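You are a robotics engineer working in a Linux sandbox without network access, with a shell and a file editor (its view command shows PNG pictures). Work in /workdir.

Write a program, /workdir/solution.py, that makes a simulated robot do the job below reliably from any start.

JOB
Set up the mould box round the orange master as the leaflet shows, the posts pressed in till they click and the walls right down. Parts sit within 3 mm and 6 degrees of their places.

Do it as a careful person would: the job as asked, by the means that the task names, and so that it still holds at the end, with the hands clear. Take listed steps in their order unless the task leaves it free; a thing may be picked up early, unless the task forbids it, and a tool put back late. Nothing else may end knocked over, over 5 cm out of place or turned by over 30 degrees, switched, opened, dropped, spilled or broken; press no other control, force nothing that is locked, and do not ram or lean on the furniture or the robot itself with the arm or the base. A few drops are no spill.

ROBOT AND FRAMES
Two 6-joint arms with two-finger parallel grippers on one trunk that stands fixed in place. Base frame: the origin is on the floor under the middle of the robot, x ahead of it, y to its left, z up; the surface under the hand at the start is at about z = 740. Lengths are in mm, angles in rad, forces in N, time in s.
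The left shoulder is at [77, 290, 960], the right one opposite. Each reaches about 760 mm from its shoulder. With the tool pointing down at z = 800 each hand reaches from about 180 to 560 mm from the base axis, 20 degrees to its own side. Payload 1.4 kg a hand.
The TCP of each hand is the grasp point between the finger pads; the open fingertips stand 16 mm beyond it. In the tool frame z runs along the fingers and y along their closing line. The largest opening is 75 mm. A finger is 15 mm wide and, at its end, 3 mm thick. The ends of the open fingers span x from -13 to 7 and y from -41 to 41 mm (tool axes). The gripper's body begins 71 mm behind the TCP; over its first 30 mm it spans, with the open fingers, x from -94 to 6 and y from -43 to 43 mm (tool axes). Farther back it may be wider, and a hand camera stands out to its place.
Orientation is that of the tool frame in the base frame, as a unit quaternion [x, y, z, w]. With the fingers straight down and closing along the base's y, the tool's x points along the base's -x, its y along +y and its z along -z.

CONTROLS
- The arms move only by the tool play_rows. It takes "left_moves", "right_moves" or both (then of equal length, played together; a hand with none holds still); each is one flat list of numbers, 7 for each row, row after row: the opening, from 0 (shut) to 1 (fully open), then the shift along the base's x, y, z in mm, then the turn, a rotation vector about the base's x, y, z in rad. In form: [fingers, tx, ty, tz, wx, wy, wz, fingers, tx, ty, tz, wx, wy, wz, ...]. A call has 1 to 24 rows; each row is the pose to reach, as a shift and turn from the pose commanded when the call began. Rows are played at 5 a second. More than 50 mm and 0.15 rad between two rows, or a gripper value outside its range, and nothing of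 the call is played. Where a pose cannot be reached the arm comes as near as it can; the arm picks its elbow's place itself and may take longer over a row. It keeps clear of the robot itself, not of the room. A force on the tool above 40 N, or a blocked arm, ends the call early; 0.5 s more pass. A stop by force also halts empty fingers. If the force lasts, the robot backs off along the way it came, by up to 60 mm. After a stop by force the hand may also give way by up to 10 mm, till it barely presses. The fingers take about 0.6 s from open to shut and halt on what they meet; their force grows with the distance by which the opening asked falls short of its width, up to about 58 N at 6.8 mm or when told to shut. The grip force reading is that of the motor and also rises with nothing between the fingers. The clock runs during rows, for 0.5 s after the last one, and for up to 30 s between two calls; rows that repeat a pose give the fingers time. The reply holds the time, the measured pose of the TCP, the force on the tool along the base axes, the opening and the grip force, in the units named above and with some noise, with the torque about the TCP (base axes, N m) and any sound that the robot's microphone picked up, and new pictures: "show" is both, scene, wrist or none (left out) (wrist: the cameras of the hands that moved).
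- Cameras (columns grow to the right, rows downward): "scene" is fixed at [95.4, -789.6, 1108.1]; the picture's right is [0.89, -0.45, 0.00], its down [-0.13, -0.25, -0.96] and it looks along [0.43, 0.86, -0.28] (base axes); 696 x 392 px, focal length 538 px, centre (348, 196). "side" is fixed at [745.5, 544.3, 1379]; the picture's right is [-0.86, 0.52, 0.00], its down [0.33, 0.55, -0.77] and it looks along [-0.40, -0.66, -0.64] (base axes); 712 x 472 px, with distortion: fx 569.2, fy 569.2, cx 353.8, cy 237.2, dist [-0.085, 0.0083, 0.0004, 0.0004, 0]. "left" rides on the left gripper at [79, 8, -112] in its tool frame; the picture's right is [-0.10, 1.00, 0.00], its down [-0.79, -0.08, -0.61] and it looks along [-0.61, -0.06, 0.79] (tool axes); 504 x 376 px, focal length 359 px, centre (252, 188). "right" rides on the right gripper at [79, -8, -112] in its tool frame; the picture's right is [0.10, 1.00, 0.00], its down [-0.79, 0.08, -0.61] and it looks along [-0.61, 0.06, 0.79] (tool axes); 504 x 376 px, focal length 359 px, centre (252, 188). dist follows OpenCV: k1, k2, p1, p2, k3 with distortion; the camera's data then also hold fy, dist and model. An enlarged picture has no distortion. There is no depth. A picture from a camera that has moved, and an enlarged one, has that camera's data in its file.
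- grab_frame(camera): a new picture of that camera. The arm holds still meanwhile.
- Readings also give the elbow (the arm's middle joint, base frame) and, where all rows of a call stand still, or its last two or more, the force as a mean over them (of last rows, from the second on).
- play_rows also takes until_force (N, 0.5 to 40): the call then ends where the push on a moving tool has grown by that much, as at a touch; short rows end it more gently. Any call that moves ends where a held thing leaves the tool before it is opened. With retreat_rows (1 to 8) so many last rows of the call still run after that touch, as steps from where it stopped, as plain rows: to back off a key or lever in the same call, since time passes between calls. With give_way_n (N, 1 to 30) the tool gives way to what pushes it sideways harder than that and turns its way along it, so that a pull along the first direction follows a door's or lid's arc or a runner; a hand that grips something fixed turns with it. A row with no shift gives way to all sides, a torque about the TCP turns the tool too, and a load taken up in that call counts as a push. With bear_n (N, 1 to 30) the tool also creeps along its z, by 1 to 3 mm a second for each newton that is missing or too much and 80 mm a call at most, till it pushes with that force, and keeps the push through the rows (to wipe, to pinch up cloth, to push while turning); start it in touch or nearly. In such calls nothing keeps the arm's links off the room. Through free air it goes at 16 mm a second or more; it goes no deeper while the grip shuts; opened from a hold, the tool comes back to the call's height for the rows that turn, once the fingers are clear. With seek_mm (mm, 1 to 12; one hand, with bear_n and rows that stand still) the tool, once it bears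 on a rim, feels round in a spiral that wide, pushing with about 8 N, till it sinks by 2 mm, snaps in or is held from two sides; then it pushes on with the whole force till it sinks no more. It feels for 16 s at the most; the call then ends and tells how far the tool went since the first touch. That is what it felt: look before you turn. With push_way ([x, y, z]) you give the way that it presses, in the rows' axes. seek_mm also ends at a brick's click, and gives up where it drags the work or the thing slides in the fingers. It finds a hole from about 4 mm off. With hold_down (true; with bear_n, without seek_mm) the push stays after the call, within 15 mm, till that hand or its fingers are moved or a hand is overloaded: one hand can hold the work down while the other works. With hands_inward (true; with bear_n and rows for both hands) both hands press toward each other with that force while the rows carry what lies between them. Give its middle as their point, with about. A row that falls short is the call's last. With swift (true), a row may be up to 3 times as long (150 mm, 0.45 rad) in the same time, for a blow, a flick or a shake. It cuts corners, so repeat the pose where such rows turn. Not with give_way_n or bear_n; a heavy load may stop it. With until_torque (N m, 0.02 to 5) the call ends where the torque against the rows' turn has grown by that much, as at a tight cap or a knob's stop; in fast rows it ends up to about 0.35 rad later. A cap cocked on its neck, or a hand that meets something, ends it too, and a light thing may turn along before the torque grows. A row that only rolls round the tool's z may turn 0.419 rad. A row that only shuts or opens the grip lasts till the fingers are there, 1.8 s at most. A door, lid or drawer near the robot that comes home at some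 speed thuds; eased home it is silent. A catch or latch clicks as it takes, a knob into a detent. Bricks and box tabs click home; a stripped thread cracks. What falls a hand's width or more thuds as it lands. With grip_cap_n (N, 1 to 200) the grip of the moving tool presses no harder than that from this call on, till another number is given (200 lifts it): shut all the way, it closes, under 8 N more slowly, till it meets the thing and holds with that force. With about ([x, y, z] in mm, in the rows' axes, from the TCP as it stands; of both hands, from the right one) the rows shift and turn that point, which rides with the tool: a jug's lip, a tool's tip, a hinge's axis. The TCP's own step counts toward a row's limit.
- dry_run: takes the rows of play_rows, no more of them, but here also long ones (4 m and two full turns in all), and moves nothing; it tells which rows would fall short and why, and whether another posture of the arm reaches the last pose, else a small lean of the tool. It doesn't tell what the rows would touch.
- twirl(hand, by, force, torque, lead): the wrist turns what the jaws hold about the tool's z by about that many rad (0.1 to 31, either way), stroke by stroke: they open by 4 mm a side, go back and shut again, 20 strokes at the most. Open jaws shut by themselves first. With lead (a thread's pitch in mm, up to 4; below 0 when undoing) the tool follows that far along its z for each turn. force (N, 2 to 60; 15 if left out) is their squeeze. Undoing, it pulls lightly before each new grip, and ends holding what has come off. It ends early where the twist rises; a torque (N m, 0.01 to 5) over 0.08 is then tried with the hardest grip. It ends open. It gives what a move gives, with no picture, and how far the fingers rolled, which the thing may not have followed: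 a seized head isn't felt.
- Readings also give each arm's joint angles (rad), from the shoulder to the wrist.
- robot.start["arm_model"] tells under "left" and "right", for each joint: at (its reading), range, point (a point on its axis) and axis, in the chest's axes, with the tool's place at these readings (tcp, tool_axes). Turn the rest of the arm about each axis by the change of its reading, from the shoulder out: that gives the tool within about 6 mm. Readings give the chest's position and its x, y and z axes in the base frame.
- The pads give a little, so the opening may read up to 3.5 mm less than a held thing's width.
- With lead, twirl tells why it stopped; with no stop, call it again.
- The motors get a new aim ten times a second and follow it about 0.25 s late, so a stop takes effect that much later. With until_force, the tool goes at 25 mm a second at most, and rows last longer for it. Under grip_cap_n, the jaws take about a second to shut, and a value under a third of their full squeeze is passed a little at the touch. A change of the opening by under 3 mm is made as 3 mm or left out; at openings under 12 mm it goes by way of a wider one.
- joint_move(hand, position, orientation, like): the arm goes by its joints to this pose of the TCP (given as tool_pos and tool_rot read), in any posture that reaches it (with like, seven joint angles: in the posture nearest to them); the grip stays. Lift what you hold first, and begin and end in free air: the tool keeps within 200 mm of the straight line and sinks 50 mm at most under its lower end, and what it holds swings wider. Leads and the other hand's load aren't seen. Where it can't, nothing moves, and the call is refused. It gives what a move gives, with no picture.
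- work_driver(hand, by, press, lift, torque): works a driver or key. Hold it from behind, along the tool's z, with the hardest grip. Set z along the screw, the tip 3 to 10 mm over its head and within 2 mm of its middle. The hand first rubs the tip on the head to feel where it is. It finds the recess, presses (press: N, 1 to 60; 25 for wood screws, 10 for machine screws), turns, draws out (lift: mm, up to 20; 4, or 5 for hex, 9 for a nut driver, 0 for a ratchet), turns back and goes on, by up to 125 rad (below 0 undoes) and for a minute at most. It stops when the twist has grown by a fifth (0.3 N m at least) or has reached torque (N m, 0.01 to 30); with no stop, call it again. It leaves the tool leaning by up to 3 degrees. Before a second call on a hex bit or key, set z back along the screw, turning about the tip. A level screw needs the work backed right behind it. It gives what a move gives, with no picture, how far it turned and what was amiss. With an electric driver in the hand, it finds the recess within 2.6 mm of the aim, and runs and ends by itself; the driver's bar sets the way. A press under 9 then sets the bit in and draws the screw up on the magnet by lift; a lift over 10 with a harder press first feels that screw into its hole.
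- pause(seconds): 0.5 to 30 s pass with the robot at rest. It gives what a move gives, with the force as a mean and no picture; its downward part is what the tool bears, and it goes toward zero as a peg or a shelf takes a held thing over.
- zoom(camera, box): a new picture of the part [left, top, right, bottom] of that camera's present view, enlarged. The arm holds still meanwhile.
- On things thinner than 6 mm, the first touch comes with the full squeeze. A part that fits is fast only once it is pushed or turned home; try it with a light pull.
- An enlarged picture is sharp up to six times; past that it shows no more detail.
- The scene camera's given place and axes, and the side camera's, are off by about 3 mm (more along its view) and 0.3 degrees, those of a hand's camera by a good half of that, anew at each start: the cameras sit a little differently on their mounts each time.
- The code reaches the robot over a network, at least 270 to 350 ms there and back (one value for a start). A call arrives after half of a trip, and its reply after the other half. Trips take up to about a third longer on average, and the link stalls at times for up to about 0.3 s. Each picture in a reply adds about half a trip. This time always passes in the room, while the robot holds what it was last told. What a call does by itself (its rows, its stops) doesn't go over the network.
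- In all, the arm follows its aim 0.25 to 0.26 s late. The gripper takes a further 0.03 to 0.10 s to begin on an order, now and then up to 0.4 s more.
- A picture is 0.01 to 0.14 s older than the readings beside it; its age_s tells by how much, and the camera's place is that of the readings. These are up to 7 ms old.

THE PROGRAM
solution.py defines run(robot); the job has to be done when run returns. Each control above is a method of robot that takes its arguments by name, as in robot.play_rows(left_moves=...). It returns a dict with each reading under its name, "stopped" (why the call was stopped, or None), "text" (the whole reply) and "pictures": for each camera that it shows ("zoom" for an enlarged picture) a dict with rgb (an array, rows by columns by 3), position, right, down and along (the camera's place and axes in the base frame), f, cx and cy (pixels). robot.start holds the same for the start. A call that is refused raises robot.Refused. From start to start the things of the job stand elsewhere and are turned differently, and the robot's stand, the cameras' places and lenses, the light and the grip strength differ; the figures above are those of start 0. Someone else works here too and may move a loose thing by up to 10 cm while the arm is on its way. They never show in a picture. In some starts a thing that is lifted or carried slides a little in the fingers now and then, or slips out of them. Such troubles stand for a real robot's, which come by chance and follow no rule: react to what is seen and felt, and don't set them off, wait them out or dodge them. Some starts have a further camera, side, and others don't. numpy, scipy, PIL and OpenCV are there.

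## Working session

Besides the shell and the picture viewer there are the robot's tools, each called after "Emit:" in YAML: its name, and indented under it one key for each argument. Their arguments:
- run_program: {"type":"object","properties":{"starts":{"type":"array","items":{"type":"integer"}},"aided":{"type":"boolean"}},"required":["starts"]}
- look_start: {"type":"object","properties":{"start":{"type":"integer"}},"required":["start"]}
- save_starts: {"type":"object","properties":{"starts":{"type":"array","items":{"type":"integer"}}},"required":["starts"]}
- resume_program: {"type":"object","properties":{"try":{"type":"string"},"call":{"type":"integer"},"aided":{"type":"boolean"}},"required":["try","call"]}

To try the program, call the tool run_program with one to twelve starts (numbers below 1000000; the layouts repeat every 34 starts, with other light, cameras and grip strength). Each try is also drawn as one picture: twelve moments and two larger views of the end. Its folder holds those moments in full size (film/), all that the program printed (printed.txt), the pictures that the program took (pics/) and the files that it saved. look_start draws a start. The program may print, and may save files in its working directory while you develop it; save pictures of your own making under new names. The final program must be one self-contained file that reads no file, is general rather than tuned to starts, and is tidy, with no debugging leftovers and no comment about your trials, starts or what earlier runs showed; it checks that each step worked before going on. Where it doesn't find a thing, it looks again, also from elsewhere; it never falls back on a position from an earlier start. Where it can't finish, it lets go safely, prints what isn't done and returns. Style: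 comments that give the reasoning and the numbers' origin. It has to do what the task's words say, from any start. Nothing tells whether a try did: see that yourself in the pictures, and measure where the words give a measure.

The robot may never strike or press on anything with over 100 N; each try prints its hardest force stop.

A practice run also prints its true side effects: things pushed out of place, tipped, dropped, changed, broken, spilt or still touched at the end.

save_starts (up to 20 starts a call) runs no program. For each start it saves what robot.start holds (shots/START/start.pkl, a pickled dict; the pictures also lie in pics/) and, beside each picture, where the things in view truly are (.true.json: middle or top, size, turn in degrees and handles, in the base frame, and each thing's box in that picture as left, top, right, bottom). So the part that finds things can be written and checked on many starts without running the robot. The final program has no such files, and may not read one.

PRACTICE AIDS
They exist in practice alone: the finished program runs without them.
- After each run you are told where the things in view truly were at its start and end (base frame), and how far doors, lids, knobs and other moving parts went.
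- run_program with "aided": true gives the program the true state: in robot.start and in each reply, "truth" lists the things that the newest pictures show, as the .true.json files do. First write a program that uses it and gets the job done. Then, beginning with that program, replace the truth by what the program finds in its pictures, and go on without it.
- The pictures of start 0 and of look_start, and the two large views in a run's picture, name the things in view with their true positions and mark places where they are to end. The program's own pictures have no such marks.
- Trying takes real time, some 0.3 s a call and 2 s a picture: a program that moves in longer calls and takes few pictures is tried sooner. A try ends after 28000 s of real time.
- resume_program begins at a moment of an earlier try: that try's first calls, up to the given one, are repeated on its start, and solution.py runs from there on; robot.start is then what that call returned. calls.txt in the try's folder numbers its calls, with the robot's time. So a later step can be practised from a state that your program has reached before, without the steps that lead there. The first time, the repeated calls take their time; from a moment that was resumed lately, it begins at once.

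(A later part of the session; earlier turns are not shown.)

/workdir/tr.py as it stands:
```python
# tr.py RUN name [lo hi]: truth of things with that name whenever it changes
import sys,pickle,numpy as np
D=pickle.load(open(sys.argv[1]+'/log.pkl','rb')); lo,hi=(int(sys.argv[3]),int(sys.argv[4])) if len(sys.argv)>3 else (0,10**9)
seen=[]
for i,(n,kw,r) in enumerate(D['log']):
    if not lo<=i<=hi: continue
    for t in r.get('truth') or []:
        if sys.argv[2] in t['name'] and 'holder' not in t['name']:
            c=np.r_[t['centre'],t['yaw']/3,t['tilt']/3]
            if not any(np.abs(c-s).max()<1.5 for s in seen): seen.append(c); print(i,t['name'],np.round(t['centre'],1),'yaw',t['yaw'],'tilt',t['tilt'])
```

Emit:
run_program:
  starts: [136,137,138,139,140,141,142,143,144,145,146,147]
  aided: true

```text
start 136: the program ran to its end; ended at 1270 s after 681 calls; force stops 0; side effects: none; picture: runs/022_start136/film.png
truly, at the start (base frame, mm): mould base plate middle [461.0, -51.0, 752.0], turned -92.0 degrees; fluted master model middle [327.0, -1.0, 756.0], turned 113.0 degrees; long white wall middle [392.0, -241.0, 774.0], turned -111.0 degrees; notched blue wall middle [437.0, -258.0, 774.0], turned -111.0 degrees; long white wall middle [482.0, -275.0, 774.0], turned -111.0 degrees; notched blue wall middle [527.0, -292.0, 774.0], turned -111.0 degrees; yellow bridge bar middle [613.0, -78.0, 749.0], turned -94.0 degrees; red pouring funnel middle [602.0, 69.0, 763.0], turned 129.0 degrees; slotted corner post middle [388.0, 218.0, 750.0], turned -18.0 degrees; slotted corner post middle [336.0, 132.0, 750.0], turned 48.0 degrees; slotted corner post middle [443.0, 153.0, 783.0], turned -100.0 degrees; slotted corner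 post middle [434.0, 101.0, 783.0], turned -100.0 degrees; wall holder middle [459.0, -266.0, 750.0], turned -111.0 degrees; small orange stud middle [441.0, -428.0, 760.0], turned -90.0 degrees; teal t-shirt middle [371.0, 689.0, 766.0], its own corners (two of the hem, then the upper outer ends) [[389.0, 681.0, 741.0], [355.0, 740.0, 741.0], [333.0, 776.0, 745.0], [437.0, 616.0, 741.0]], the middle of its top edge [371.0, 804.0, 741.0], 24% lying open; small orange stud middle [483.0, -428.0, 760.0], turned -90.0 degrees
truly, at the end (base frame, mm): mould base plate middle [461.0, -51.0, 752.0], turned -92.0 degrees; fluted master model middle [461.0, -51.0, 772.0], turned 133.0 degrees; long white wall middle [419.0, -49.0, 782.0], turned -92.0 degrees; notched blue wall middle [458.0, -106.0, 782.0], turned 178.0 degrees; long white wall middle [503.0, -52.0, 782.0], turned -92.0 degrees; notched blue wall middle [463.0, 4.0, 782.0], turned 178.0 degrees; yellow bridge bar middle [460.0, -50.0, 805.0], turned -92.0 degrees; red pouring funnel middle [459.0, -50.0, 822.0], turned 67.0 degrees; slotted corner post middle [417.0, -104.0, 780.0], turned 178.0 degrees; slotted corner post middle [421.0, 6.0, 780.0], turned 178.0 degrees; slotted corner post middle [501.0, -107.0, 780.0], turned -93.0 degrees; slotted corner post middle [505.0, 3.0, 780.0], turned -2.0 degrees; small orange stud middle [441.0, -428.0, 760.0], turned -90.0 degrees; large teal stud middle [441.0, -470.0, 760.0], turned -90.0 degrees; small orange stud middle [441.0, -512.0, 760.0], turned -90.0 degrees; stud holder middle [462.0, -470.0, 749.0], turned -90.0 degrees
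cal 14 1.7 [array([ 0.2,  0.2, -0.2,  0.8,  1.3, -1.5]), array([ 0.2,  0.2,  0. ,  0.3,  1.3, -1.9])]
TROUBLE Trouble the master isn't under the hand 405
TROUBLE Moved the master isn't where it was 415
The mould box is set up.
cpu 131 s, wall 949 s, 681 calls {'play_rows': [334, 374.0], 'joint_move': [29, 12.9], 'grab_frame': [137, 70.8], 'zoom': [181, 98.4]}

start 137: the program ran to its end; ended at 1489 s after 786 calls; force stops 0; side effects: none; picture: runs/022_start137/film.png
truly, at the start (base frame, mm): mould base plate middle [397.0, -4.0, 752.0], turned 161.0 degrees; fluted master model middle [564.0, 156.0, 756.0], turned 128.0 degrees; long white wall middle [448.0, -191.0, 774.0], turned -114.0 degrees; notched blue wall middle [492.0, -210.0, 774.0], turned -114.0 degrees; long white wall middle [536.0, -230.0, 774.0], turned -114.0 degrees; notched blue wall middle [580.0, -249.0, 774.0], turned -114.0 degrees; yellow bridge bar middle [585.0, -41.0, 749.0], turned -76.0 degrees; red pouring funnel middle [677.0, 235.0, 763.0], turned 45.0 degrees; slotted corner post middle [366.0, 222.0, 750.0], turned 125.0 degrees; slotted corner post middle [360.0, 163.0, 750.0], turned 147.0 degrees; slotted corner post middle [479.0, 270.0, 750.0], turned 139.0 degrees; slotted corner post middle [478.0, 164.0, 783.0], turned -90.0 degrees; small orange stud middle [441.0, -462.0, 760.0], turned -90.0 degrees; large teal stud middle [441.0, -420.0, 760.0], turned -90.0 degrees; small orange stud middle [441.0, -378.0, 760.0], turned -90.0 degrees; stud holder middle [462.0, -420.0, 749.0], turned -90.0 degrees
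truly, at the end (base frame, mm): mould base plate middle [397.0, -4.0, 752.0], turned 161.0 degrees; fluted master model middle [397.0, -4.0, 772.0], turned 108.0 degrees; long white wall middle [384.0, -44.0, 782.0], turned 161.0 degrees; notched blue wall middle [345.0, 14.0, 782.0], turned -109.0 degrees; long white wall middle [411.0, 35.0, 782.0], turned 161.0 degrees; notched blue wall middle [449.0, -22.0, 782.0], turned -109.0 degrees; yellow bridge bar middle [397.0, -3.0, 805.0], turned -19.0 degrees; red pouring funnel middle [397.0, -3.0, 822.0], turned 12.0 degrees; slotted corner post middle [436.0, -62.0, 780.0], turned 161.0 degrees; slotted corner post middle [332.0, -26.0, 780.0], turned 162.0 degrees; slotted corner post middle [359.0, 53.0, 780.0], turned -109.0 degrees; slotted corner post middle [463.0, 18.0, 780.0], turned 71.0 degrees; small orange stud middle [441.0, -462.0, 760.0], turned -90.0 degrees; large teal stud middle [441.0, -420.0, 760.0], turned -90.0 degrees; small orange stud middle [441.0, -378.0, 760.0], turned -90.0 degrees; stud holder middle [462.0, -420.0, 749.0], turned -90.0 degrees
cal 14 1.3 [array([ 0.3, -0.2,  0.2,  2.1,  1.6,  4.1]), array([ 0.6,  0. ,  0. , -0.4,  2.5, -3.3])]
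TROUBLE Moved the post slipped out 429
The mould box is set up.
cpu 167 s, wall 1103 s, 786 calls {'play_rows': [392, 449.0], 'joint_move': [33, 13.1], 'grab_frame': [146, 78.4], 'zoom': [215, 120.0]}

start 138: the program ran to its end; ended at 1397 s after 711 calls; force stops 0; side effects: none; picture: runs/022_start138/film.png
truly, at the start (base frame, mm): mould base plate middle [454.0, 16.0, 752.0], turned -99.0 degrees; fluted master model middle [481.0, 328.0, 756.0], turned 88.0 degrees; long white wall middle [473.0, -179.0, 774.0], turned -91.0 degrees; notched blue wall middle [521.0, -180.0, 774.0], turned -91.0 degrees; long white wall middle [569.0, -181.0, 774.0], turned -91.0 degrees; notched blue wall middle [617.0, -182.0, 774.0], turned -91.0 degrees; yellow bridge bar middle [634.0, 117.0, 749.0], turned -140.0 degrees; red pouring funnel middle [627.0, 333.0, 763.0], turned 173.0 degrees; slotted corner post middle [326.0, 202.0, 750.0], turned 104.0 degrees; slotted corner post middle [381.0, 168.0, 750.0], turned 88.0 degrees; slotted corner post middle [488.0, 230.0, 783.0], turned -90.0 degrees; slotted corner post middle [488.0, 178.0, 783.0], turned -90.0 degrees; post holder middle [462.0, 204.0, 750.0], turned -90.0 degrees; funnel holder middle [566.0, 255.0, 752.0], turned -90.0 degrees; small orange stud middle [441.0, -462.0, 760.0], turned -90.0 degrees; large teal stud middle [441.0, -420.0, 760.0], turned -90.0 degrees
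truly, at the end (base frame, mm): mould base plate middle [454.0, 16.0, 752.0], turned -99.0 degrees; fluted master model middle [453.0, 16.0, 772.0], turned -12.0 degrees; long white wall middle [412.0, 22.0, 782.0], turned -99.0 degrees; notched blue wall middle [445.0, -39.0, 782.0], turned 171.0 degrees; long white wall middle [495.0, 9.0, 782.0], turned -99.0 degrees; notched blue wall middle [462.0, 70.0, 782.0], turned 171.0 degrees; yellow bridge bar middle [453.0, 15.0, 805.0], turned 81.0 degrees; red pouring funnel middle [452.0, 15.0, 822.0], turned 74.0 degrees; slotted corner post middle [421.0, 76.0, 780.0], turned 171.0 degrees; slotted corner post middle [404.0, -32.0, 780.0], turned -99.0 degrees; slotted corner post middle [487.0, -45.0, 780.0], turned -99.0 degrees; slotted corner post middle [504.0, 63.0, 780.0], turned 81.0 degrees; large teal stud middle [441.0, -420.0, 760.0], turned -90.0 degrees; small orange stud middle [441.0, -462.0, 760.0], turned -90.0 degrees; small orange stud middle [441.0, -378.0, 760.0], turned -90.0 degrees; stud holder middle [462.0, -420.0, 749.0], turned -90.0 degrees
cal 14 1.9 [array([ 0.5,  0.2, -0. , -0.4,  2.2,  2.4]), array([-0.4,  0.3, -0.2,  0.8, -0.4,  2.2])]
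TROUBLE Trouble the post lies otherwise than it did 263
TROUBLE Moved the post lies otherwise than it did 271
TROUBLE Trouble the bridge isn't under the hand 601
TROUBLE Moved the bridge isn't where it was 611
The mould box is set up.
cpu 171 s, wall 1045 s, 711 calls {'play_rows': [357, 414.0], 'joint_move': [31, 12.2], 'grab_frame': [139, 72.7], 'zoom': [184, 104.4]}

start 139: the program ran to its end; ended at 1184 s after 638 calls; force stops 0; side effects: none; picture: runs/022_start139/film.png
truly, at the start (base frame, mm): mould base plate middle [402.0, 6.0, 752.0], turned -36.0 degrees; fluted master model middle [687.0, 232.0, 756.0], turned -91.0 degrees; long white wall middle [441.0, -177.0, 774.0], turned -92.0 degrees; notched blue wall middle [489.0, -179.0, 774.0], turned -92.0 degrees; long white wall middle [537.0, -180.0, 774.0], turned -92.0 degrees; notched blue wall middle [585.0, -181.0, 774.0], turned -92.0 degrees; yellow bridge bar middle [616.0, -12.0, 749.0], turned 9.0 degrees; red pouring funnel middle [481.0, 398.0, 763.0], turned 51.0 degrees; slotted corner post middle [393.0, 212.0, 750.0], turned 130.0 degrees; slotted corner post middle [373.0, 163.0, 750.0], turned -76.0 degrees; slotted corner post middle [490.0, 249.0, 783.0], turned -76.0 degrees; slotted corner post middle [502.0, 199.0, 783.0], turned -76.0 degrees; post holder middle [471.0, 218.0, 750.0], turned -76.0 degrees; wall holder middle [513.0, -179.0, 750.0], turned -92.0 degrees; funnel holder middle [616.0, 255.0, 752.0], turned -90.0 degrees; small orange stud middle [491.0, -378.0, 760.0], turned -90.0 degrees
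truly, at the end (base frame, mm): mould base plate middle [402.0, 6.0, 752.0], turned -36.0 degrees; fluted master model middle [401.0, 6.0, 772.0], turned -82.0 degrees; long white wall middle [426.0, 40.0, 782.0], turned -36.0 degrees; notched blue wall middle [357.0, 39.0, 782.0], turned -126.0 degrees; long white wall middle [377.0, -27.0, 782.0], turned -36.0 degrees; notched blue wall middle [446.0, -27.0, 782.0], turned -126.0 degrees; yellow bridge bar middle [400.0, 6.0, 805.0], turned -36.0 degrees; red pouring funnel middle [400.0, 6.0, 822.0], turned -30.0 degrees; slotted corner post middle [382.0, 73.0, 780.0], turned 54.0 degrees; slotted corner post middle [332.0, 5.0, 780.0], turned 54.0 degrees; slotted corner post middle [421.0, -60.0, 780.0], turned 54.0 degrees; slotted corner post middle [471.0, 8.0, 780.0], turned -126.0 degrees; large teal stud middle [491.0, -420.0, 760.0], turned -90.0 degrees; small orange stud middle [491.0, -462.0, 760.0], turned -90.0 degrees; small orange stud middle [491.0, -378.0, 760.0], turned -90.0 degrees; stud holder middle [512.0, -420.0, 749.0], turned -90.0 degrees
cal 14 1.6 [array([ 0.3, -0.1, -0.1, -0. ,  2.1, -2.3]), array([-0.8,  0.4, -0.1,  0.3, -1.7,  1.4])]
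The mould box is set up.
cpu 122 s, wall 908 s, 638 calls {'play_rows': [320, 361.8], 'joint_move': [28, 11.6], 'grab_frame': [123, 64.2], 'zoom': [167, 93.6]}

start 140: the program ran to its end; ended at 1202 s after 671 calls; force stops 0; side effects: none; picture: runs/022_start140/film.png
truly, at the start (base frame, mm): mould base plate middle [468.0, 40.0, 752.0], turned -85.0 degrees; fluted master model middle [423.0, 410.0, 756.0], turned -152.0 degrees; long white wall middle [505.0, -130.0, 774.0], turned -107.0 degrees; notched blue wall middle [551.0, -144.0, 774.0], turned -107.0 degrees; long white wall middle [597.0, -158.0, 774.0], turned -107.0 degrees; notched blue wall middle [643.0, -173.0, 774.0], turned -107.0 degrees; yellow bridge bar middle [611.0, 217.0, 749.0], turned -157.0 degrees; red pouring funnel middle [614.0, 378.0, 763.0], turned 7.0 degrees; slotted corner post middle [348.0, 259.0, 750.0], turned -101.0 degrees; slotted corner post middle [325.0, 158.0, 750.0], turned 98.0 degrees; slotted corner post middle [495.0, 300.0, 783.0], turned -93.0 degrees; slotted corner post middle [492.0, 248.0, 783.0], turned -93.0 degrees; small orange stud middle [441.0, -412.0, 760.0], turned -90.0 degrees; large teal stud middle [441.0, -370.0, 760.0], turned -90.0 degrees; small orange stud middle [441.0, -328.0, 760.0], turned -90.0 degrees; large teal stud middle [483.0, -412.0, 760.0], turned -90.0 degrees
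truly, at the end (base frame, mm): mould base plate middle [467.0, 40.0, 752.0], turned -85.0 degrees; fluted master model middle [467.0, 41.0, 772.0], turned 123.0 degrees; long white wall middle [425.0, 36.0, 782.0], turned -85.0 degrees; notched blue wall middle [462.0, 95.0, 782.0], turned -175.0 degrees; long white wall middle [509.0, 44.0, 782.0], turned -85.0 degrees; notched blue wall middle [472.0, -14.0, 782.0], turned -175.0 degrees; yellow bridge bar middle [466.0, 41.0, 805.0], turned 95.0 degrees; red pouring funnel middle [466.0, 41.0, 822.0], turned -78.0 degrees; slotted corner post middle [421.0, 91.0, 780.0], turned -175.0 degrees; slotted corner post middle [431.0, -18.0, 780.0], turned -175.0 degrees; slotted corner post middle [504.0, 99.0, 780.0], turned -175.0 degrees; slotted corner post middle [514.0, -10.0, 780.0], turned -84.0 degrees; small orange stud middle [441.0, -412.0, 760.0], turned -90.0 degrees; large teal stud middle [441.0, -370.0, 760.0], turned -90.0 degrees; small orange stud middle [441.0, -328.0, 760.0], turned -90.0 degrees; large teal stud middle [483.0, -412.0, 760.0], turned -90.0 degrees
cal 14 1.2 [array([ 0.2,  0.3, -0.4,  1.1,  0.5,  4. ]), array([ 0.4, -0.1, -0. ,  1.6,  0.4, -1.2])]
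The mould box is set up.
cpu 118 s, wall 923 s, 671 calls {'play_rows': [321, 368.7], 'joint_move': [27, 10.5], 'grab_frame': [134, 70.7], 'zoom': [189, 104.4]}

start 141: the program ran to its end; ended at 1240 s after 654 calls; force stops 0; side effects: none; picture: runs/022_start141/film.png
truly, at the start (base frame, mm): mould base plate middle [340.0, -98.0, 752.0], turned 26.0 degrees; fluted master model middle [305.0, 178.0, 756.0], turned 118.0 degrees; long white wall middle [313.0, -284.0, 774.0], turned -87.0 degrees; notched blue wall middle [361.0, -282.0, 774.0], turned -87.0 degrees; long white wall middle [409.0, -279.0, 774.0], turned -87.0 degrees; notched blue wall middle [457.0, -277.0, 774.0], turned -87.0 degrees; yellow bridge bar middle [584.0, -42.0, 749.0], turned 160.0 degrees; red pouring funnel middle [519.0, -144.0, 763.0], turned 49.0 degrees; slotted corner post middle [426.0, 102.0, 783.0], turned -87.0 degrees; slotted corner post middle [429.0, 50.0, 783.0], turned -87.0 degrees; slotted corner post middle [452.0, 180.0, 750.0], turned -75.0 degrees; slotted corner post middle [481.0, 54.0, 783.0], turned -87.0 degrees; wall holder middle [385.0, -280.0, 750.0], turned -87.0 degrees; small orange stud middle [441.0, -478.0, 760.0], turned -90.0 degrees; teal t-shirt middle [371.0, 639.0, 766.0], its own corners (two of the hem, then the upper outer ends) [[389.0, 631.0, 741.0], [355.0, 690.0, 741.0], [333.0, 726.0, 745.0], [437.0, 566.0, 741.0]], the middle of its top edge [371.0, 754.0, 741.0], 24% lying open; small orange stud middle [483.0, -478.0, 760.0], turned -90.0 degrees
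truly, at the end (base frame, mm): mould base plate middle [340.0, -98.0, 752.0], turned 26.0 degrees; fluted master model middle [339.0, -98.0, 772.0], turned 84.0 degrees; long white wall middle [321.0, -61.0, 782.0], turned -154.0 degrees; notched blue wall middle [389.0, -74.0, 782.0], turned -64.0 degrees; long white wall middle [358.0, -135.0, 782.0], turned -154.0 degrees; notched blue wall middle [291.0, -122.0, 782.0], turned -64.0 degrees; yellow bridge bar middle [339.0, -99.0, 805.0], turned -154.0 degrees; red pouring funnel middle [339.0, -99.0, 822.0], turned -45.0 degrees; slotted corner post middle [371.0, -36.0, 780.0], turned 116.0 degrees; slotted corner post middle [272.0, -84.0, 780.0], turned -64.0 degrees; slotted corner post middle [309.0, -160.0, 780.0], turned 116.0 degrees; slotted corner post middle [408.0, -111.0, 780.0], turned 26.0 degrees; small orange stud middle [441.0, -478.0, 760.0], turned -90.0 degrees; large teal stud middle [441.0, -520.0, 760.0], turned -90.0 degrees; wall holder middle [385.0, -280.0, 750.0], turned -87.0 degrees; small orange stud middle [441.0, -562.0, 760.0], turned -90.0 degrees
cal 14 1.7 [array([-0.2,  0.5,  0. , -1.7,  1.2,  0.1]), array([ 1. , -1.5,  0.5,  3.2,  2.3, -3.2])]
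TROUBLE Stopped the right arm stopped: a row was out of reach 358
The mould box is set up.
cpu 130 s, wall 954 s, 654 calls {'play_rows': [327, 386.4], 'joint_move': [25, 10.6], 'grab_frame': [129, 69.4], 'zoom': [172, 99.6]}

start 142: the program ran to its end; ended at 1175 s after 670 calls; force stops 0; side effects: none; picture: runs/022_start142/film.png
truly, at the start (base frame, mm): mould base plate middle [481.0, 24.0, 752.0], turned 3.0 degrees; fluted master model middle [561.0, 161.0, 756.0], turned 68.0 degrees; long white wall middle [331.0, -194.0, 774.0], turned -65.0 degrees; notched blue wall middle [374.0, -173.0, 774.0], turned -65.0 degrees; long white wall middle [417.0, -152.0, 774.0], turned -65.0 degrees; notched blue wall middle [461.0, -132.0, 774.0], turned -65.0 degrees; yellow bridge bar middle [588.0, -159.0, 749.0], turned 83.0 degrees; red pouring funnel middle [361.0, 325.0, 763.0], turned -13.0 degrees; slotted corner post middle [424.0, 205.0, 783.0], turned -92.0 degrees; slotted corner post middle [334.0, 186.0, 750.0], turned -134.0 degrees; slotted corner post middle [476.0, 203.0, 783.0], turned -92.0 degrees; slotted corner post middle [474.0, 151.0, 783.0], turned -92.0 degrees; wall holder middle [396.0, -163.0, 750.0], turned -65.0 degrees; teal t-shirt middle [371.0, 739.0, 766.0], its own corners (two of the hem, then the upper outer ends) [[389.0, 731.0, 741.0], [355.0, 790.0, 741.0], [333.0, 826.0, 745.0], [437.0, 666.0, 741.0]], the middle of its top edge [371.0, 854.0, 741.0], 24% lying open; small orange stud middle [441.0, -378.0, 760.0], turned -90.0 degrees; small orange stud middle [483.0, -378.0, 760.0], turned -90.0 degrees
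truly, at the end (base frame, mm): mould base plate middle [481.0, 24.0, 752.0], turned 3.0 degrees; fluted master model middle [481.0, 25.0, 772.0], turned 86.0 degrees; long white wall middle [479.0, 66.0, 782.0], turned 3.0 degrees; notched blue wall middle [536.0, 27.0, 782.0], turned -87.0 degrees; long white wall middle [483.0, -18.0, 782.0], turned 3.0 degrees; notched blue wall middle [426.0, 21.0, 782.0], turned 93.0 degrees; yellow bridge bar middle [480.0, 25.0, 805.0], turned 3.0 degrees; red pouring funnel middle [480.0, 25.0, 822.0], turned -41.0 degrees; slotted corner post middle [539.0, -15.0, 780.0], turned -86.0 degrees; slotted corner post middle [424.0, 63.0, 780.0], turned -177.0 degrees; slotted corner post middle [534.0, 69.0, 780.0], turned -87.0 degrees; slotted corner post middle [429.0, -21.0, 780.0], turned -87.0 degrees; large teal stud middle [441.0, -420.0, 760.0], turned -90.0 degrees; small orange stud middle [441.0, -462.0, 760.0], turned -90.0 degrees; small orange stud middle [441.0, -378.0, 760.0], turned -90.0 degrees; stud holder middle [462.0, -420.0, 749.0], turned -90.0 degrees
cal 14 1.6 [array([-0.2,  0.3, -0.3, -1.1,  0.9, -0.8]), array([-0.4,  0.4, -0.4,  3. , -0.3, -1.4])]
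The mould box is set up.
cpu 124 s, wall 918 s, 670 calls {'play_rows': [317, 356.6], 'joint_move': [25, 9.9], 'grab_frame': [130, 69.7], 'zoom': [198, 106.6]}

start 143: the program ran to its end; ended at 1375 s after 740 calls; force stops 0; side effects: none; picture: runs/022_start143/film.png
truly, at the start (base frame, mm): mould base plate middle [361.0, 34.0, 752.0], turned 180.0 degrees; fluted master model middle [368.0, 417.0, 756.0], turned -22.0 degrees; long white wall middle [387.0, -158.0, 774.0], turned -95.0 degrees; notched blue wall middle [435.0, -162.0, 774.0], turned -95.0 degrees; long white wall middle [483.0, -166.0, 774.0], turned -95.0 degrees; notched blue wall middle [531.0, -170.0, 774.0], turned -95.0 degrees; yellow bridge bar middle [543.0, 119.0, 749.0], turned -27.0 degrees; red pouring funnel middle [507.0, 22.0, 763.0], turned -55.0 degrees; slotted corner post middle [400.0, 280.0, 750.0], turned 61.0 degrees; slotted corner post middle [327.0, 197.0, 750.0], turned -150.0 degrees; slotted corner post middle [465.0, 304.0, 750.0], turned -174.0 degrees; slotted corner post middle [490.0, 207.0, 783.0], turned -94.0 degrees; wall holder middle [459.0, -164.0, 750.0], turned -95.0 degrees; post holder middle [466.0, 235.0, 750.0], turned -94.0 degrees; small orange stud middle [441.0, -328.0, 760.0], turned -90.0 degrees; small orange stud middle [483.0, -328.0, 760.0], turned -90.0 degrees
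truly, at the end (base frame, mm): mould base plate middle [361.0, 34.0, 752.0], turned 180.0 degrees; fluted master model middle [361.0, 34.0, 772.0], turned -22.0 degrees; long white wall middle [361.0, -8.0, 782.0], turned 180.0 degrees; notched blue wall middle [306.0, 34.0, 782.0], turned -90.0 degrees; long white wall middle [361.0, 76.0, 782.0], turned 180.0 degrees; notched blue wall middle [416.0, 34.0, 782.0], turned -90.0 degrees; yellow bridge bar middle [360.0, 35.0, 805.0], turned 0.0 degrees; red pouring funnel middle [360.0, 35.0, 822.0], turned -69.0 degrees; slotted corner post middle [306.0, 76.0, 780.0], turned 90.0 degrees; slotted corner post middle [416.0, 76.0, 780.0], turned 90.0 degrees; slotted corner post middle [306.0, -8.0, 780.0], turned -90.0 degrees; slotted corner post middle [416.0, -8.0, 780.0], turned -90.0 degrees; small orange stud middle [441.0, -412.0, 760.0], turned -90.0 degrees; large teal stud middle [441.0, -370.0, 760.0], turned -90.0 degrees; small orange stud middle [441.0, -328.0, 760.0], turned -90.0 degrees; large teal stud middle [483.0, -412.0, 760.0], turned -90.0 degrees
cal 14 2.1 [array([ 0.2,  0.1, -0.3, -0.1,  0.9, -4.8]), array([-0.9,  1. , -0.2, -1.9, -1.5, -1.6])]
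TROUBLE Moved the post didn't stay in its place 315
The mould box is set up.
cpu 177 s, wall 1039 s, 740 calls {'play_rows': [350, 395.9], 'joint_move': [30, 11.1], 'grab_frame': [147, 77.3], 'zoom': [213, 113.5]}

start 144: the program ran to its end; ended at 1274 s after 692 calls; force stops 0; side effects: none; picture: runs/022_start144/film.png
truly, at the start (base frame, mm): mould base plate middle [391.0, 7.0, 752.0], turned -36.0 degrees; fluted master model middle [573.0, 332.0, 756.0], turned 160.0 degrees; long white wall middle [458.0, -200.0, 774.0], turned -83.0 degrees; notched blue wall middle [506.0, -194.0, 774.0], turned -83.0 degrees; long white wall middle [553.0, -189.0, 774.0], turned -83.0 degrees; notched blue wall middle [601.0, -183.0, 774.0], turned -83.0 degrees; yellow bridge bar middle [581.0, 20.0, 749.0], turned -42.0 degrees; red pouring funnel middle [661.0, 162.0, 772.0], turned -70.0 degrees; slotted corner post middle [369.0, 295.0, 750.0], turned 54.0 degrees; slotted corner post middle [365.0, 185.0, 750.0], turned -45.0 degrees; slotted corner post middle [452.0, 264.0, 750.0], turned 0.0 degrees; slotted corner post middle [478.0, 164.0, 783.0], turned -90.0 degrees; wall holder middle [529.0, -191.0, 750.0], turned -83.0 degrees; teal t-shirt middle [371.0, 739.0, 766.0], its own corners (two of the hem, then the upper outer ends) [[389.0, 731.0, 741.0], [355.0, 790.0, 741.0], [333.0, 826.0, 745.0], [437.0, 666.0, 741.0]], the middle of its top edge [371.0, 854.0, 741.0], 24% lying open; small orange stud middle [441.0, -378.0, 760.0], turned -90.0 degrees; small orange stud middle [483.0, -378.0, 760.0], turned -90.0 degrees
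truly, at the end (base frame, mm): mould base plate middle [391.0, 7.0, 752.0], turned -36.0 degrees; fluted master model middle [391.0, 7.0, 772.0], turned 124.0 degrees; long white wall middle [367.0, -27.0, 782.0], turned 144.0 degrees; notched blue wall middle [346.0, 39.0, 782.0], turned -126.0 degrees; long white wall middle [415.0, 41.0, 782.0], turned 145.0 degrees; notched blue wall middle [435.0, -25.0, 782.0], turned -126.0 degrees; yellow bridge bar middle [391.0, 7.0, 805.0], turned -36.0 degrees; red pouring funnel middle [391.0, 7.0, 822.0], turned -90.0 degrees; slotted corner post middle [411.0, -59.0, 780.0], turned 55.0 degrees; slotted corner post middle [322.0, 5.0, 780.0], turned 55.0 degrees; slotted corner post middle [371.0, 73.0, 780.0], turned 54.0 degrees; slotted corner post middle [460.0, 9.0, 780.0], turned -126.0 degrees; small orange stud middle [441.0, -462.0, 760.0], turned -90.0 degrees; large teal stud middle [441.0, -420.0, 760.0], turned -90.0 degrees; small orange stud middle [441.0, -378.0, 760.0], turned -90.0 degrees; stud holder middle [462.0, -420.0, 749.0], turned -90.0 degrees
cal 14 1.8 [array([ 0.1,  0.1,  0. , -2.5,  1.4,  3.3]), array([-0.2,  0.5, -0.4, -0.3, -0.1, -1. ])]
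The mould box is set up.
cpu 134 s, wall 960 s, 692 calls {'play_rows': [345, 388.9], 'joint_move': [28, 10.6], 'grab_frame': [136, 70.4], 'zoom': [183, 98.3]}

start 145: the program ran to its end; ended at 1243 s after 723 calls; force stops 0; side effects: none; picture: runs/022_start145/film.png
truly, at the start (base frame, mm): mould base plate middle [431.0, 63.0, 752.0], turned -89.0 degrees; fluted master model middle [556.0, 11.0, 756.0], turned 83.0 degrees; long white wall middle [391.0, -163.0, 774.0], turned -66.0 degrees; notched blue wall middle [435.0, -144.0, 774.0], turned -66.0 degrees; long white wall middle [479.0, -125.0, 774.0], turned -66.0 degrees; notched blue wall middle [523.0, -106.0, 774.0], turned -66.0 degrees; yellow bridge bar middle [587.0, 129.0, 749.0], turned 72.0 degrees; red pouring funnel middle [471.0, 358.0, 763.0], turned -68.0 degrees; slotted corner post middle [346.0, 309.0, 750.0], turned -114.0 degrees; slotted corner post middle [335.0, 196.0, 750.0], turned -45.0 degrees; slotted corner post middle [473.0, 262.0, 783.0], turned -94.0 degrees; slotted corner post middle [469.0, 211.0, 783.0], turned -94.0 degrees; post holder middle [445.0, 238.0, 750.0], turned -94.0 degrees; wall holder middle [457.0, -135.0, 750.0], turned -66.0 degrees; small orange stud middle [441.0, -328.0, 760.0], turned -90.0 degrees; funnel holder middle [566.0, 305.0, 752.0], turned -90.0 degrees
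truly, at the end (base frame, mm): mould base plate middle [431.0, 63.0, 752.0], turned -89.0 degrees; fluted master model middle [431.0, 63.0, 772.0], turned 25.0 degrees; long white wall middle [473.0, 64.0, 782.0], turned -89.0 degrees; notched blue wall middle [430.0, 118.0, 782.0], turned 1.0 degrees; long white wall middle [389.0, 61.0, 782.0], turned -89.0 degrees; notched blue wall middle [432.0, 7.0, 782.0], turned 1.0 degrees; yellow bridge bar middle [430.0, 63.0, 805.0], turned 91.0 degrees; red pouring funnel middle [430.0, 63.0, 822.0], turned -111.0 degrees; slotted corner post middle [472.0, 119.0, 780.0], turned 91.0 degrees; slotted corner post middle [388.0, 117.0, 780.0], turned 91.0 degrees; slotted corner post middle [475.0, 9.0, 780.0], turned -89.0 degrees; slotted corner post middle [391.0, 7.0, 780.0], turned 1.0 degrees; small orange stud middle [441.0, -412.0, 760.0], turned -90.0 degrees; large teal stud middle [441.0, -370.0, 760.0], turned -90.0 degrees; small orange stud middle [441.0, -328.0, 760.0], turned -90.0 degrees; large teal stud middle [483.0, -412.0, 760.0], turned -90.0 degrees
cal 14 1.1 [array([-1. ,  0. , -0.2,  0.5, -2.5,  1.9]), array([ 0.6,  0.2, -0.3,  1.1,  1.6, -5. ])]
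The mould box is set up.
cpu 131 s, wall 967 s, 723 calls {'play_rows': [345, 375.3], 'joint_move': [27, 10.4], 'grab_frame': [144, 74.8], 'zoom': [207, 111.9]}

start 146: the program ran to its end; ended at 1242 s after 700 calls; force stops 0; side effects: none; picture: runs/022_start146/film.png
truly, at the start (base frame, mm): mould base plate middle [338.0, -34.0, 752.0], turned 35.0 degrees; fluted master model middle [566.0, 27.0, 756.0], turned 134.0 degrees; long white wall middle [483.0, -278.0, 774.0], turned -73.0 degrees; notched blue wall middle [529.0, -264.0, 774.0], turned -73.0 degrees; long white wall middle [575.0, -249.0, 774.0], turned -73.0 degrees; notched blue wall middle [621.0, -235.0, 774.0], turned -73.0 degrees; yellow bridge bar middle [543.0, -131.0, 749.0], turned -2.0 degrees; red pouring funnel middle [538.0, 325.0, 763.0], turned 49.0 degrees; slotted corner post middle [431.0, 230.0, 750.0], turned -23.0 degrees; slotted corner post middle [357.0, 126.0, 750.0], turned -160.0 degrees; slotted corner post middle [482.0, 182.0, 783.0], turned -93.0 degrees; slotted corner post middle [480.0, 131.0, 783.0], turned -93.0 degrees; post holder middle [455.0, 158.0, 750.0], turned -93.0 degrees; wall holder middle [552.0, -256.0, 750.0], turned -73.0 degrees; small orange stud middle [441.0, -428.0, 760.0], turned -90.0 degrees; funnel holder middle [566.0, 205.0, 752.0], turned -90.0 degrees
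truly, at the end (base frame, mm): mould base plate middle [338.0, -34.0, 752.0], turned 35.0 degrees; fluted master model middle [338.0, -34.0, 772.0], turned -161.0 degrees; long white wall middle [314.0, 0.0, 782.0], turned 35.0 degrees; notched blue wall middle [293.0, -65.0, 782.0], turned 125.0 degrees; long white wall middle [362.0, -68.0, 782.0], turned -145.0 degrees; notched blue wall middle [383.0, -2.0, 782.0], turned 125.0 degrees; yellow bridge bar middle [337.0, -33.0, 805.0], turned 35.0 degrees; red pouring funnel middle [337.0, -33.0, 822.0], turned -127.0 degrees; slotted corner post middle [407.0, -36.0, 780.0], turned -145.0 degrees; slotted corner post middle [318.0, -100.0, 780.0], turned -55.0 degrees; slotted corner post middle [269.0, -31.0, 780.0], turned -145.0 degrees; slotted corner post middle [359.0, 32.0, 780.0], turned -55.0 degrees; small orange stud middle [441.0, -428.0, 760.0], turned -90.0 degrees; large teal stud middle [441.0, -470.0, 760.0], turned -90.0 degrees; small orange stud middle [441.0, -512.0, 760.0], turned -90.0 degrees; stud holder middle [462.0, -470.0, 749.0], turned -90.0 degrees
cal 14 1.9 [array([-0.8,  0.4, -0. , -0.6, -0.9, -1.6]), array([-0.2, -0.3, -0.3,  0.2, -0.3,  2.4])]
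The mould box is set up.
cpu 123 s, wall 944 s, 700 calls {'play_rows': [344, 384.8], 'joint_move': [27, 10.3], 'grab_frame': [133, 68.3], 'zoom': [196, 105.1]}

start 147: the program ran to its end; ended at 1350 s after 722 calls; force stops 0; side effects: none; picture: runs/022_start147/film.png
truly, at the start (base frame, mm): mould base plate middle [426.0, 35.0, 752.0], turned -1.0 degrees; fluted master model middle [680.0, 208.0, 756.0], turned -115.0 degrees; long white wall middle [448.0, -127.0, 774.0], turned -87.0 degrees; notched blue wall middle [496.0, -124.0, 774.0], turned -87.0 degrees; long white wall middle [544.0, -121.0, 774.0], turned -87.0 degrees; notched blue wall middle [592.0, -118.0, 774.0], turned -87.0 degrees; yellow bridge bar middle [616.0, 88.0, 749.0], turned 83.0 degrees; red pouring funnel middle [662.0, 391.0, 763.0], turned -11.0 degrees; slotted corner post middle [397.0, 249.0, 750.0], turned -35.0 degrees; slotted corner post middle [430.0, 157.0, 750.0], turned -19.0 degrees; slotted corner post middle [521.0, 315.0, 750.0], turned -11.0 degrees; slotted corner post middle [538.0, 204.0, 783.0], turned -84.0 degrees; wall holder middle [520.0, -122.0, 750.0], turned -87.0 degrees; small orange stud middle [491.0, -328.0, 760.0], turned -90.0 degrees; post holder middle [509.0, 227.0, 750.0], turned -84.0 degrees; small orange stud middle [533.0, -328.0, 760.0], turned -90.0 degrees
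truly, at the end (base frame, mm): mould base plate middle [426.0, 35.0, 752.0], turned -1.0 degrees; fluted master model middle [425.0, 35.0, 772.0], turned -158.0 degrees; long white wall middle [425.0, -7.0, 782.0], turned 179.0 degrees; notched blue wall middle [371.0, 36.0, 782.0], turned -91.0 degrees; long white wall middle [426.0, 77.0, 782.0], turned 179.0 degrees; notched blue wall middle [481.0, 34.0, 782.0], turned -91.0 degrees; yellow bridge bar middle [425.0, 35.0, 805.0], turned 179.0 degrees; red pouring funnel middle [426.0, 36.0, 822.0], turned -27.0 degrees; slotted corner post middle [370.0, -7.0, 780.0], turned -90.0 degrees; slotted corner post middle [371.0, 77.0, 780.0], turned 90.0 degrees; slotted corner post middle [481.0, 76.0, 780.0], turned 89.0 degrees; slotted corner post middle [480.0, -8.0, 780.0], turned -90.0 degrees; small orange stud middle [491.0, -412.0, 760.0], turned -90.0 degrees; large teal stud middle [491.0, -370.0, 760.0], turned -90.0 degrees; small orange stud middle [491.0, -328.0, 760.0], turned -90.0 degrees; stud holder middle [512.0, -370.0, 749.0], turned -90.0 degrees
cal 14 1.3 [array([ 0.8, -0.7, -0. , -3.9,  4.2, -1.3]), array([ 0.3,  0.4, -0.3,  5.1,  1.3,  0.3])]
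The mould box is set up.
cpu 136 s, wall 1007 s, 722 calls {'play_rows': [364, 408.5], 'joint_move': [29, 11.2], 'grab_frame': [138, 76.0], 'zoom': [191, 109.1]}
```

```bash
cd /workdir; export OMP_NUM_THREADS=1 OPENBLAS_NUM_THREADS=1
```

```text
(no output)
```

```bash
cd /workdir; export OMP_NUM_THREADS=1 OPENBLAS_NUM_THREADS=1; python3 nl.py runs/022_start143 280 360 move,trouble,placed,hover,sunk,pressed,joint,fallen,held | cut -c1-170; python3 tr.py runs/022_start143 post 300 345 | head -20; echo; python3 nl.py runs/022_start141 335 375 move,trouble,placed,hover,sunk,pressed,take,gripped | cut -c1-170; python3 - <<'E'
import pickle
D=pickle.load(open('runs/022_start141/log.pkl','rb'))
for i in range(354,360):
    n,kw,r=D['log'][i]; print(i,n,list(kw)[:1],[l for l in r.get('text','').split('\n') if 'reach' in l or 'short' in l])
E
```

```text
298 held post 0.54 [-0.4  0.9  0.3  0.3 -0.8 -0. ]
298 joint post [0.51 0.66 0.47 0.52] 2 [-0.  -0.6  0.   0.5  0.   0.2] ERR [1.1 0.8 0.3]
301 held post 0.57 [-1.2  0.2  0.3 -0.1  0.7 -0.1]
301 joint post [0.66 0.65 0.49 0.48] 2 [-0.  -0.5 -0.1 -0.1  0.1  0. ] ERR [0.2 0.3 0.1]
301 hover [-2.9  0.8 -0.5  0.5  0.4  0.1]
304 held post 0.63 [-0.2  0.4 -0.2  0.   0.1  0.2]
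304 joint post [0.68 0.68 0.5  0.51] 2 [ 0.  -0.4  0.1 -0.1 -0.1  0.1] ERR [ 0.6 -0.3 -0.2]
304 hover [ 0.1  0.  -0.3  0.3 -0.2  0.2]
308 held post 0.64 [-0.2 -0.1  0.2 -0.2 -0.2  0.1]
308 joint post [0.64 0.64 0.51 0.47] 2 [-0.  -0.2  0.  -0.   0.1  0.1] ERR [ 0.2 -0.4  0.5]
308 sunk [-0.1 -0.3  1.1 -0.4 -0.3  0.2]
314 joint post [0.29 0.48] 1 [ 0.1  0.1  0.   1.8 -0.3 -0.7] ERR [ 0.3 -0.8 -0. ]
314 placed post 0.29 [ 0.1 -0.3  1.5  1.9 -0.2 -0.6]
314 trouble the post didn't stay in its place
330 fallen post 0.63 [309.   75.  757.3] up [0.0, 0.0, 1.0]
330 move post left 1.4 tilt 0 [55. 42.]
335 joint post [0.66 0.58] 1 [ 0.1 -0.2  0.   0.3 -0.   0.2] ERR [ 0.1 -0.3 -0.3]
345 held post 0.70 [ 0.7  1.2  1.1  0.1  0.3 -0.3]
345 joint post [0.7  0.76 0.55 0.71] 2 [-0.1  0.3  0.6 -0.1  0.1 -0.2] ERR [-0.3  0.8 -0.4]
348 held post 0.61 [-0.6 -0.1  0.8 -0.   0.2  0.1]
348 joint post [0.63 0.62 0.56 0.72] 2 [ 0.   0.2  0.4 -0.  -0.  -0. ] ERR [0.1 0.5 0.4]
348 hover [ 0.5 -1.6 -0.3 -0.1  0.  -0.2]
351 held post 0.59 [-0.2  0.1  0.2 -0.2  0.1 -0.1]
351 joint post [0.6  0.64 0.57 0.72] 2 [-0.   0.3  0.4 -0.   0.1  0. ] ERR [-0.6  0.2 -0.6]
351 hover [-0.2 -0.6 -0.3  0.1 -0.1  0.5]
355 held post 0.63 [-0.5  0.4 -0.1 -0.  -0.4  0. ]
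355 joint post [0.59 0.69 0.56 0.72] 2 [ 0.   0.2  0.4 -0.1  0.   0.1] ERR [-0.1  0.5 -0.2]
355 sunk [ 0.   0.3  1.2 -0.1  0.   0.5]
300 slotted corner post [400. 280. 750.] yaw 61.0 tilt 90
300 slotted corner post [307.  75. 794.] yaw 90.0 tilt 1
300 slotted corner post [465. 304. 750.] yaw -174.0 tilt 90
300 slotted corner post [416.  -8. 780.] yaw -90.0 tilt 0
302 slotted corner post [309.  75. 794.] yaw 90.0 tilt 1
305 slotted corner post [306.  76. 783.] yaw 90.0 tilt 1
306 slotted corner post [306.  76. 781.] yaw 90.0 tilt 0
340 slotted corner post [307.  76. 804.] yaw 90.0 tilt 0
341 slotted corner post [416.  74. 863.] yaw 90.0 tilt 0

336 sunk [ 0.7  0.1  6.3 -0.3  0.1 -0.1]
340 hover [ 0.6  3.2 -0.8  0.2  0.2  0.1]
345 hover [-1.4 -1.1 -0.2 -0.4  0.4 -0.1]
349 sunk [-0.3  0.1  0.8 -0.9  0.7 -0.6]
355 placed post 0.79 [ 0.3 -0.1  1.1 -0.2 -0.  -0.3]
355 move post right 1.4 tilt 0 [-55. -42.]
357 trouble the right arm stopped: a row was out of reach
359 move post right 1.4 tilt 0 [-55. -42.]
364 take right post [-0.2  1.3 -3.7 -0.4 -0.3 -0.4] 38.0
368 gripped 19.1 [ 0.9  1.2  1.   0.2 -0.4  0. ]
354 grab_frame ['camera'] []
355 zoom ['camera'] []
356 play_rows ['left_moves'] []
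357 play_rows ['right_moves'] ["right hand out of reach, approached as far as the arm can: row 5 (row 5: the arm would meet the robot's body; short by 7.0 mm and 0.14 rad)"]
358 play_rows ['right_moves'] []
359 play_rows ['left_moves'] []
```

View /workdir/runs/022_start143/film.png

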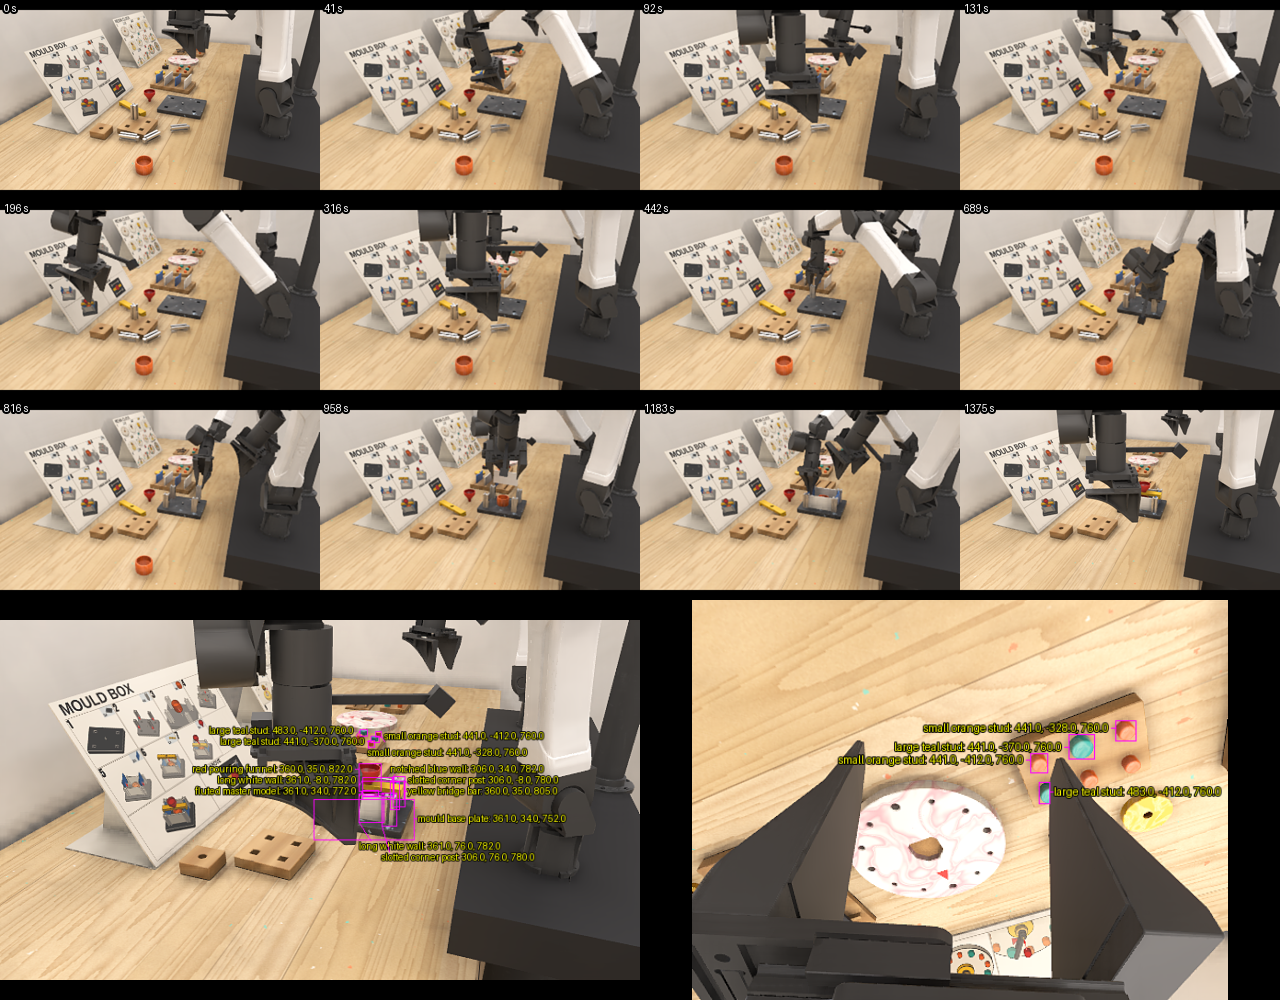

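```bash
cd /workdir; for r in runs/01[5-8]_* runs/02[12]_*; do s=$(grep -h "slipped out" $r/printed.txt | sed 's/TROUBLE Moved the //; s/ slipped out//' | tr '\n' ';'); e=$(grep -hE "set up|Not built|Stopped:" $r/printed.txt | tr '\n' ' ' | cut -c1-110); [ -n "$s" ] && echo "${r#runs/} | $s | $e"; done; ls -d runs/01[5-8]_* runs/02[12]_* | wc -l; cat exp10.py; echo; cat exp11.py
```

```text
021_start129 | master 437; | The mould box is set up. 
021_start131 | post 418; | The mould box is set up. 
022_start137 | post 429; | The mould box is set up. 
60
WALL_LIMIT = 3600
MISHAPS = 10
# Drill: lets parts go on purpose, to practise finding and taking them again.
_make, _rise, _watch, _build = Job.make, Arm.rise, Job.watch, Job.build_in
DRILL = {}
def _plan(job):
    if not DRILL:
        rng = DRILL["rng"] = np.random.default_rng(int(abs(job.robot.start["left_tool_pos"][0] * 1000 + job.robot.start["right_tool_pos"][1] * 77)) + globals().get("SEED", 0))
        kinds = [[MASTER, POST][int(rng.random() < 0.3)], [WHITE, BLUE][rng.integers(2)], [BRIDGE, FUNNEL][rng.integers(2)]]
        DRILL["todo"] = {k: rng.choice(["lift", "way", "over"], p=[0.5, 0.35, 0.15]) for k in kinds}
def _drop(arm, how):
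    print("DRILL", arm.held.kind.name, how, apply(arm.part, arm.held.kind.middle).round(), len(arm.robot.log))
    arm.robot.note("drill", arm.held.kind.name, how)
    del DRILL["todo"][arm.held.kind]
    arm.grip(min(arm.width + 8, 75))
    arm.robot.pause(seconds=0.5)
    arm.grip(0.0)
    arm.play([arm.aim] * 2)
def make(self, move):
    _plan(self); _make(self, move)
def build_in(self, arm, place):
    how, rng = DRILL["todo"].get(arm.held.kind), DRILL["rng"]
    if how == "lift":
        arm.rise(rng.uniform(2, 45)); _drop(arm, how)
    elif how == "way":
        turn, _ = self.best_turn(arm, self.plate.T @ place, True)
        q = arm.solve(self.tool_at(arm, place @ turn, 60))[0][0]
        self.travel(arm, arm.true.forward(arm.lifted(arm.q + rng.uniform(0.05, 0.6) * (q - arm.q), self.height()))); _drop(arm, how)
    _build(self, arm, place)
def watch(self, arm, place):
    _watch(self, arm, place)
    if DRILL["todo"].get(arm.held.kind) == "over":
        _drop(arm, "over")
Job.make, Job.build_in, Job.watch = make, build_in, watch

WALL_LIMIT = 3000
MISHAPS = 14; SEED = 1
# Drill: lets parts go on purpose, to practise finding and taking them again.
_make, _rise, _watch, _build = Job.make, Arm.rise, Job.watch, Job.build_in
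DRILL = {}
def _plan(job):
    if not DRILL:
        rng = DRILL["rng"] = np.random.default_rng(int(abs(job.robot.start["left_tool_pos"][0] * 1000 + job.robot.start["right_tool_pos"][1] * 77)) + globals().get("SEED", 0))
        kinds = [WHITE, BLUE, FUNNEL]
        DRILL["todo"] = {k: rng.choice(["lift", "way", "over"], p=[0.6, 0.3, 0.1]) for k in kinds}
def _drop(arm, how):
    print("DRILL", arm.held.kind.name, how, apply(arm.part, arm.held.kind.middle).round(), len(arm.robot.log))
    arm.robot.note("drill", arm.held.kind.name, how)
    del DRILL["todo"][arm.held.kind]
    arm.grip(min(arm.width + 8, 75))
    arm.robot.pause(seconds=0.5)
    arm.grip(0.0)
    arm.play([arm.aim] * 2)
def make(self, move):
    _plan(self); _make(self, move)
def build_in(self, arm, place):
    how, rng = DRILL["todo"].get(arm.held.kind), DRILL["rng"]
    if how == "lift":
        arm.rise(rng.uniform(2, 45)); _drop(arm, how)
    elif how == "way":
        turn, _ = self.best_turn(arm, self.plate.T @ place, True)
        q = arm.solve(self.tool_at(arm, place @ turn, 60))[0][0]
        self.travel(arm, arm.true.forward(arm.lifted(arm.q + rng.uniform(0.05, 0.6) * (q - arm.q), self.height()))); _drop(arm, how)
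    _build(self, arm, place)
def watch(self, arm, place):
    _watch(self, arm, place)
    if DRILL["todo"].get(arm.held.kind) == "over":
        _drop(arm, "over")
Job.make, Job.build_in, Job.watch = make, build_in, watch
```

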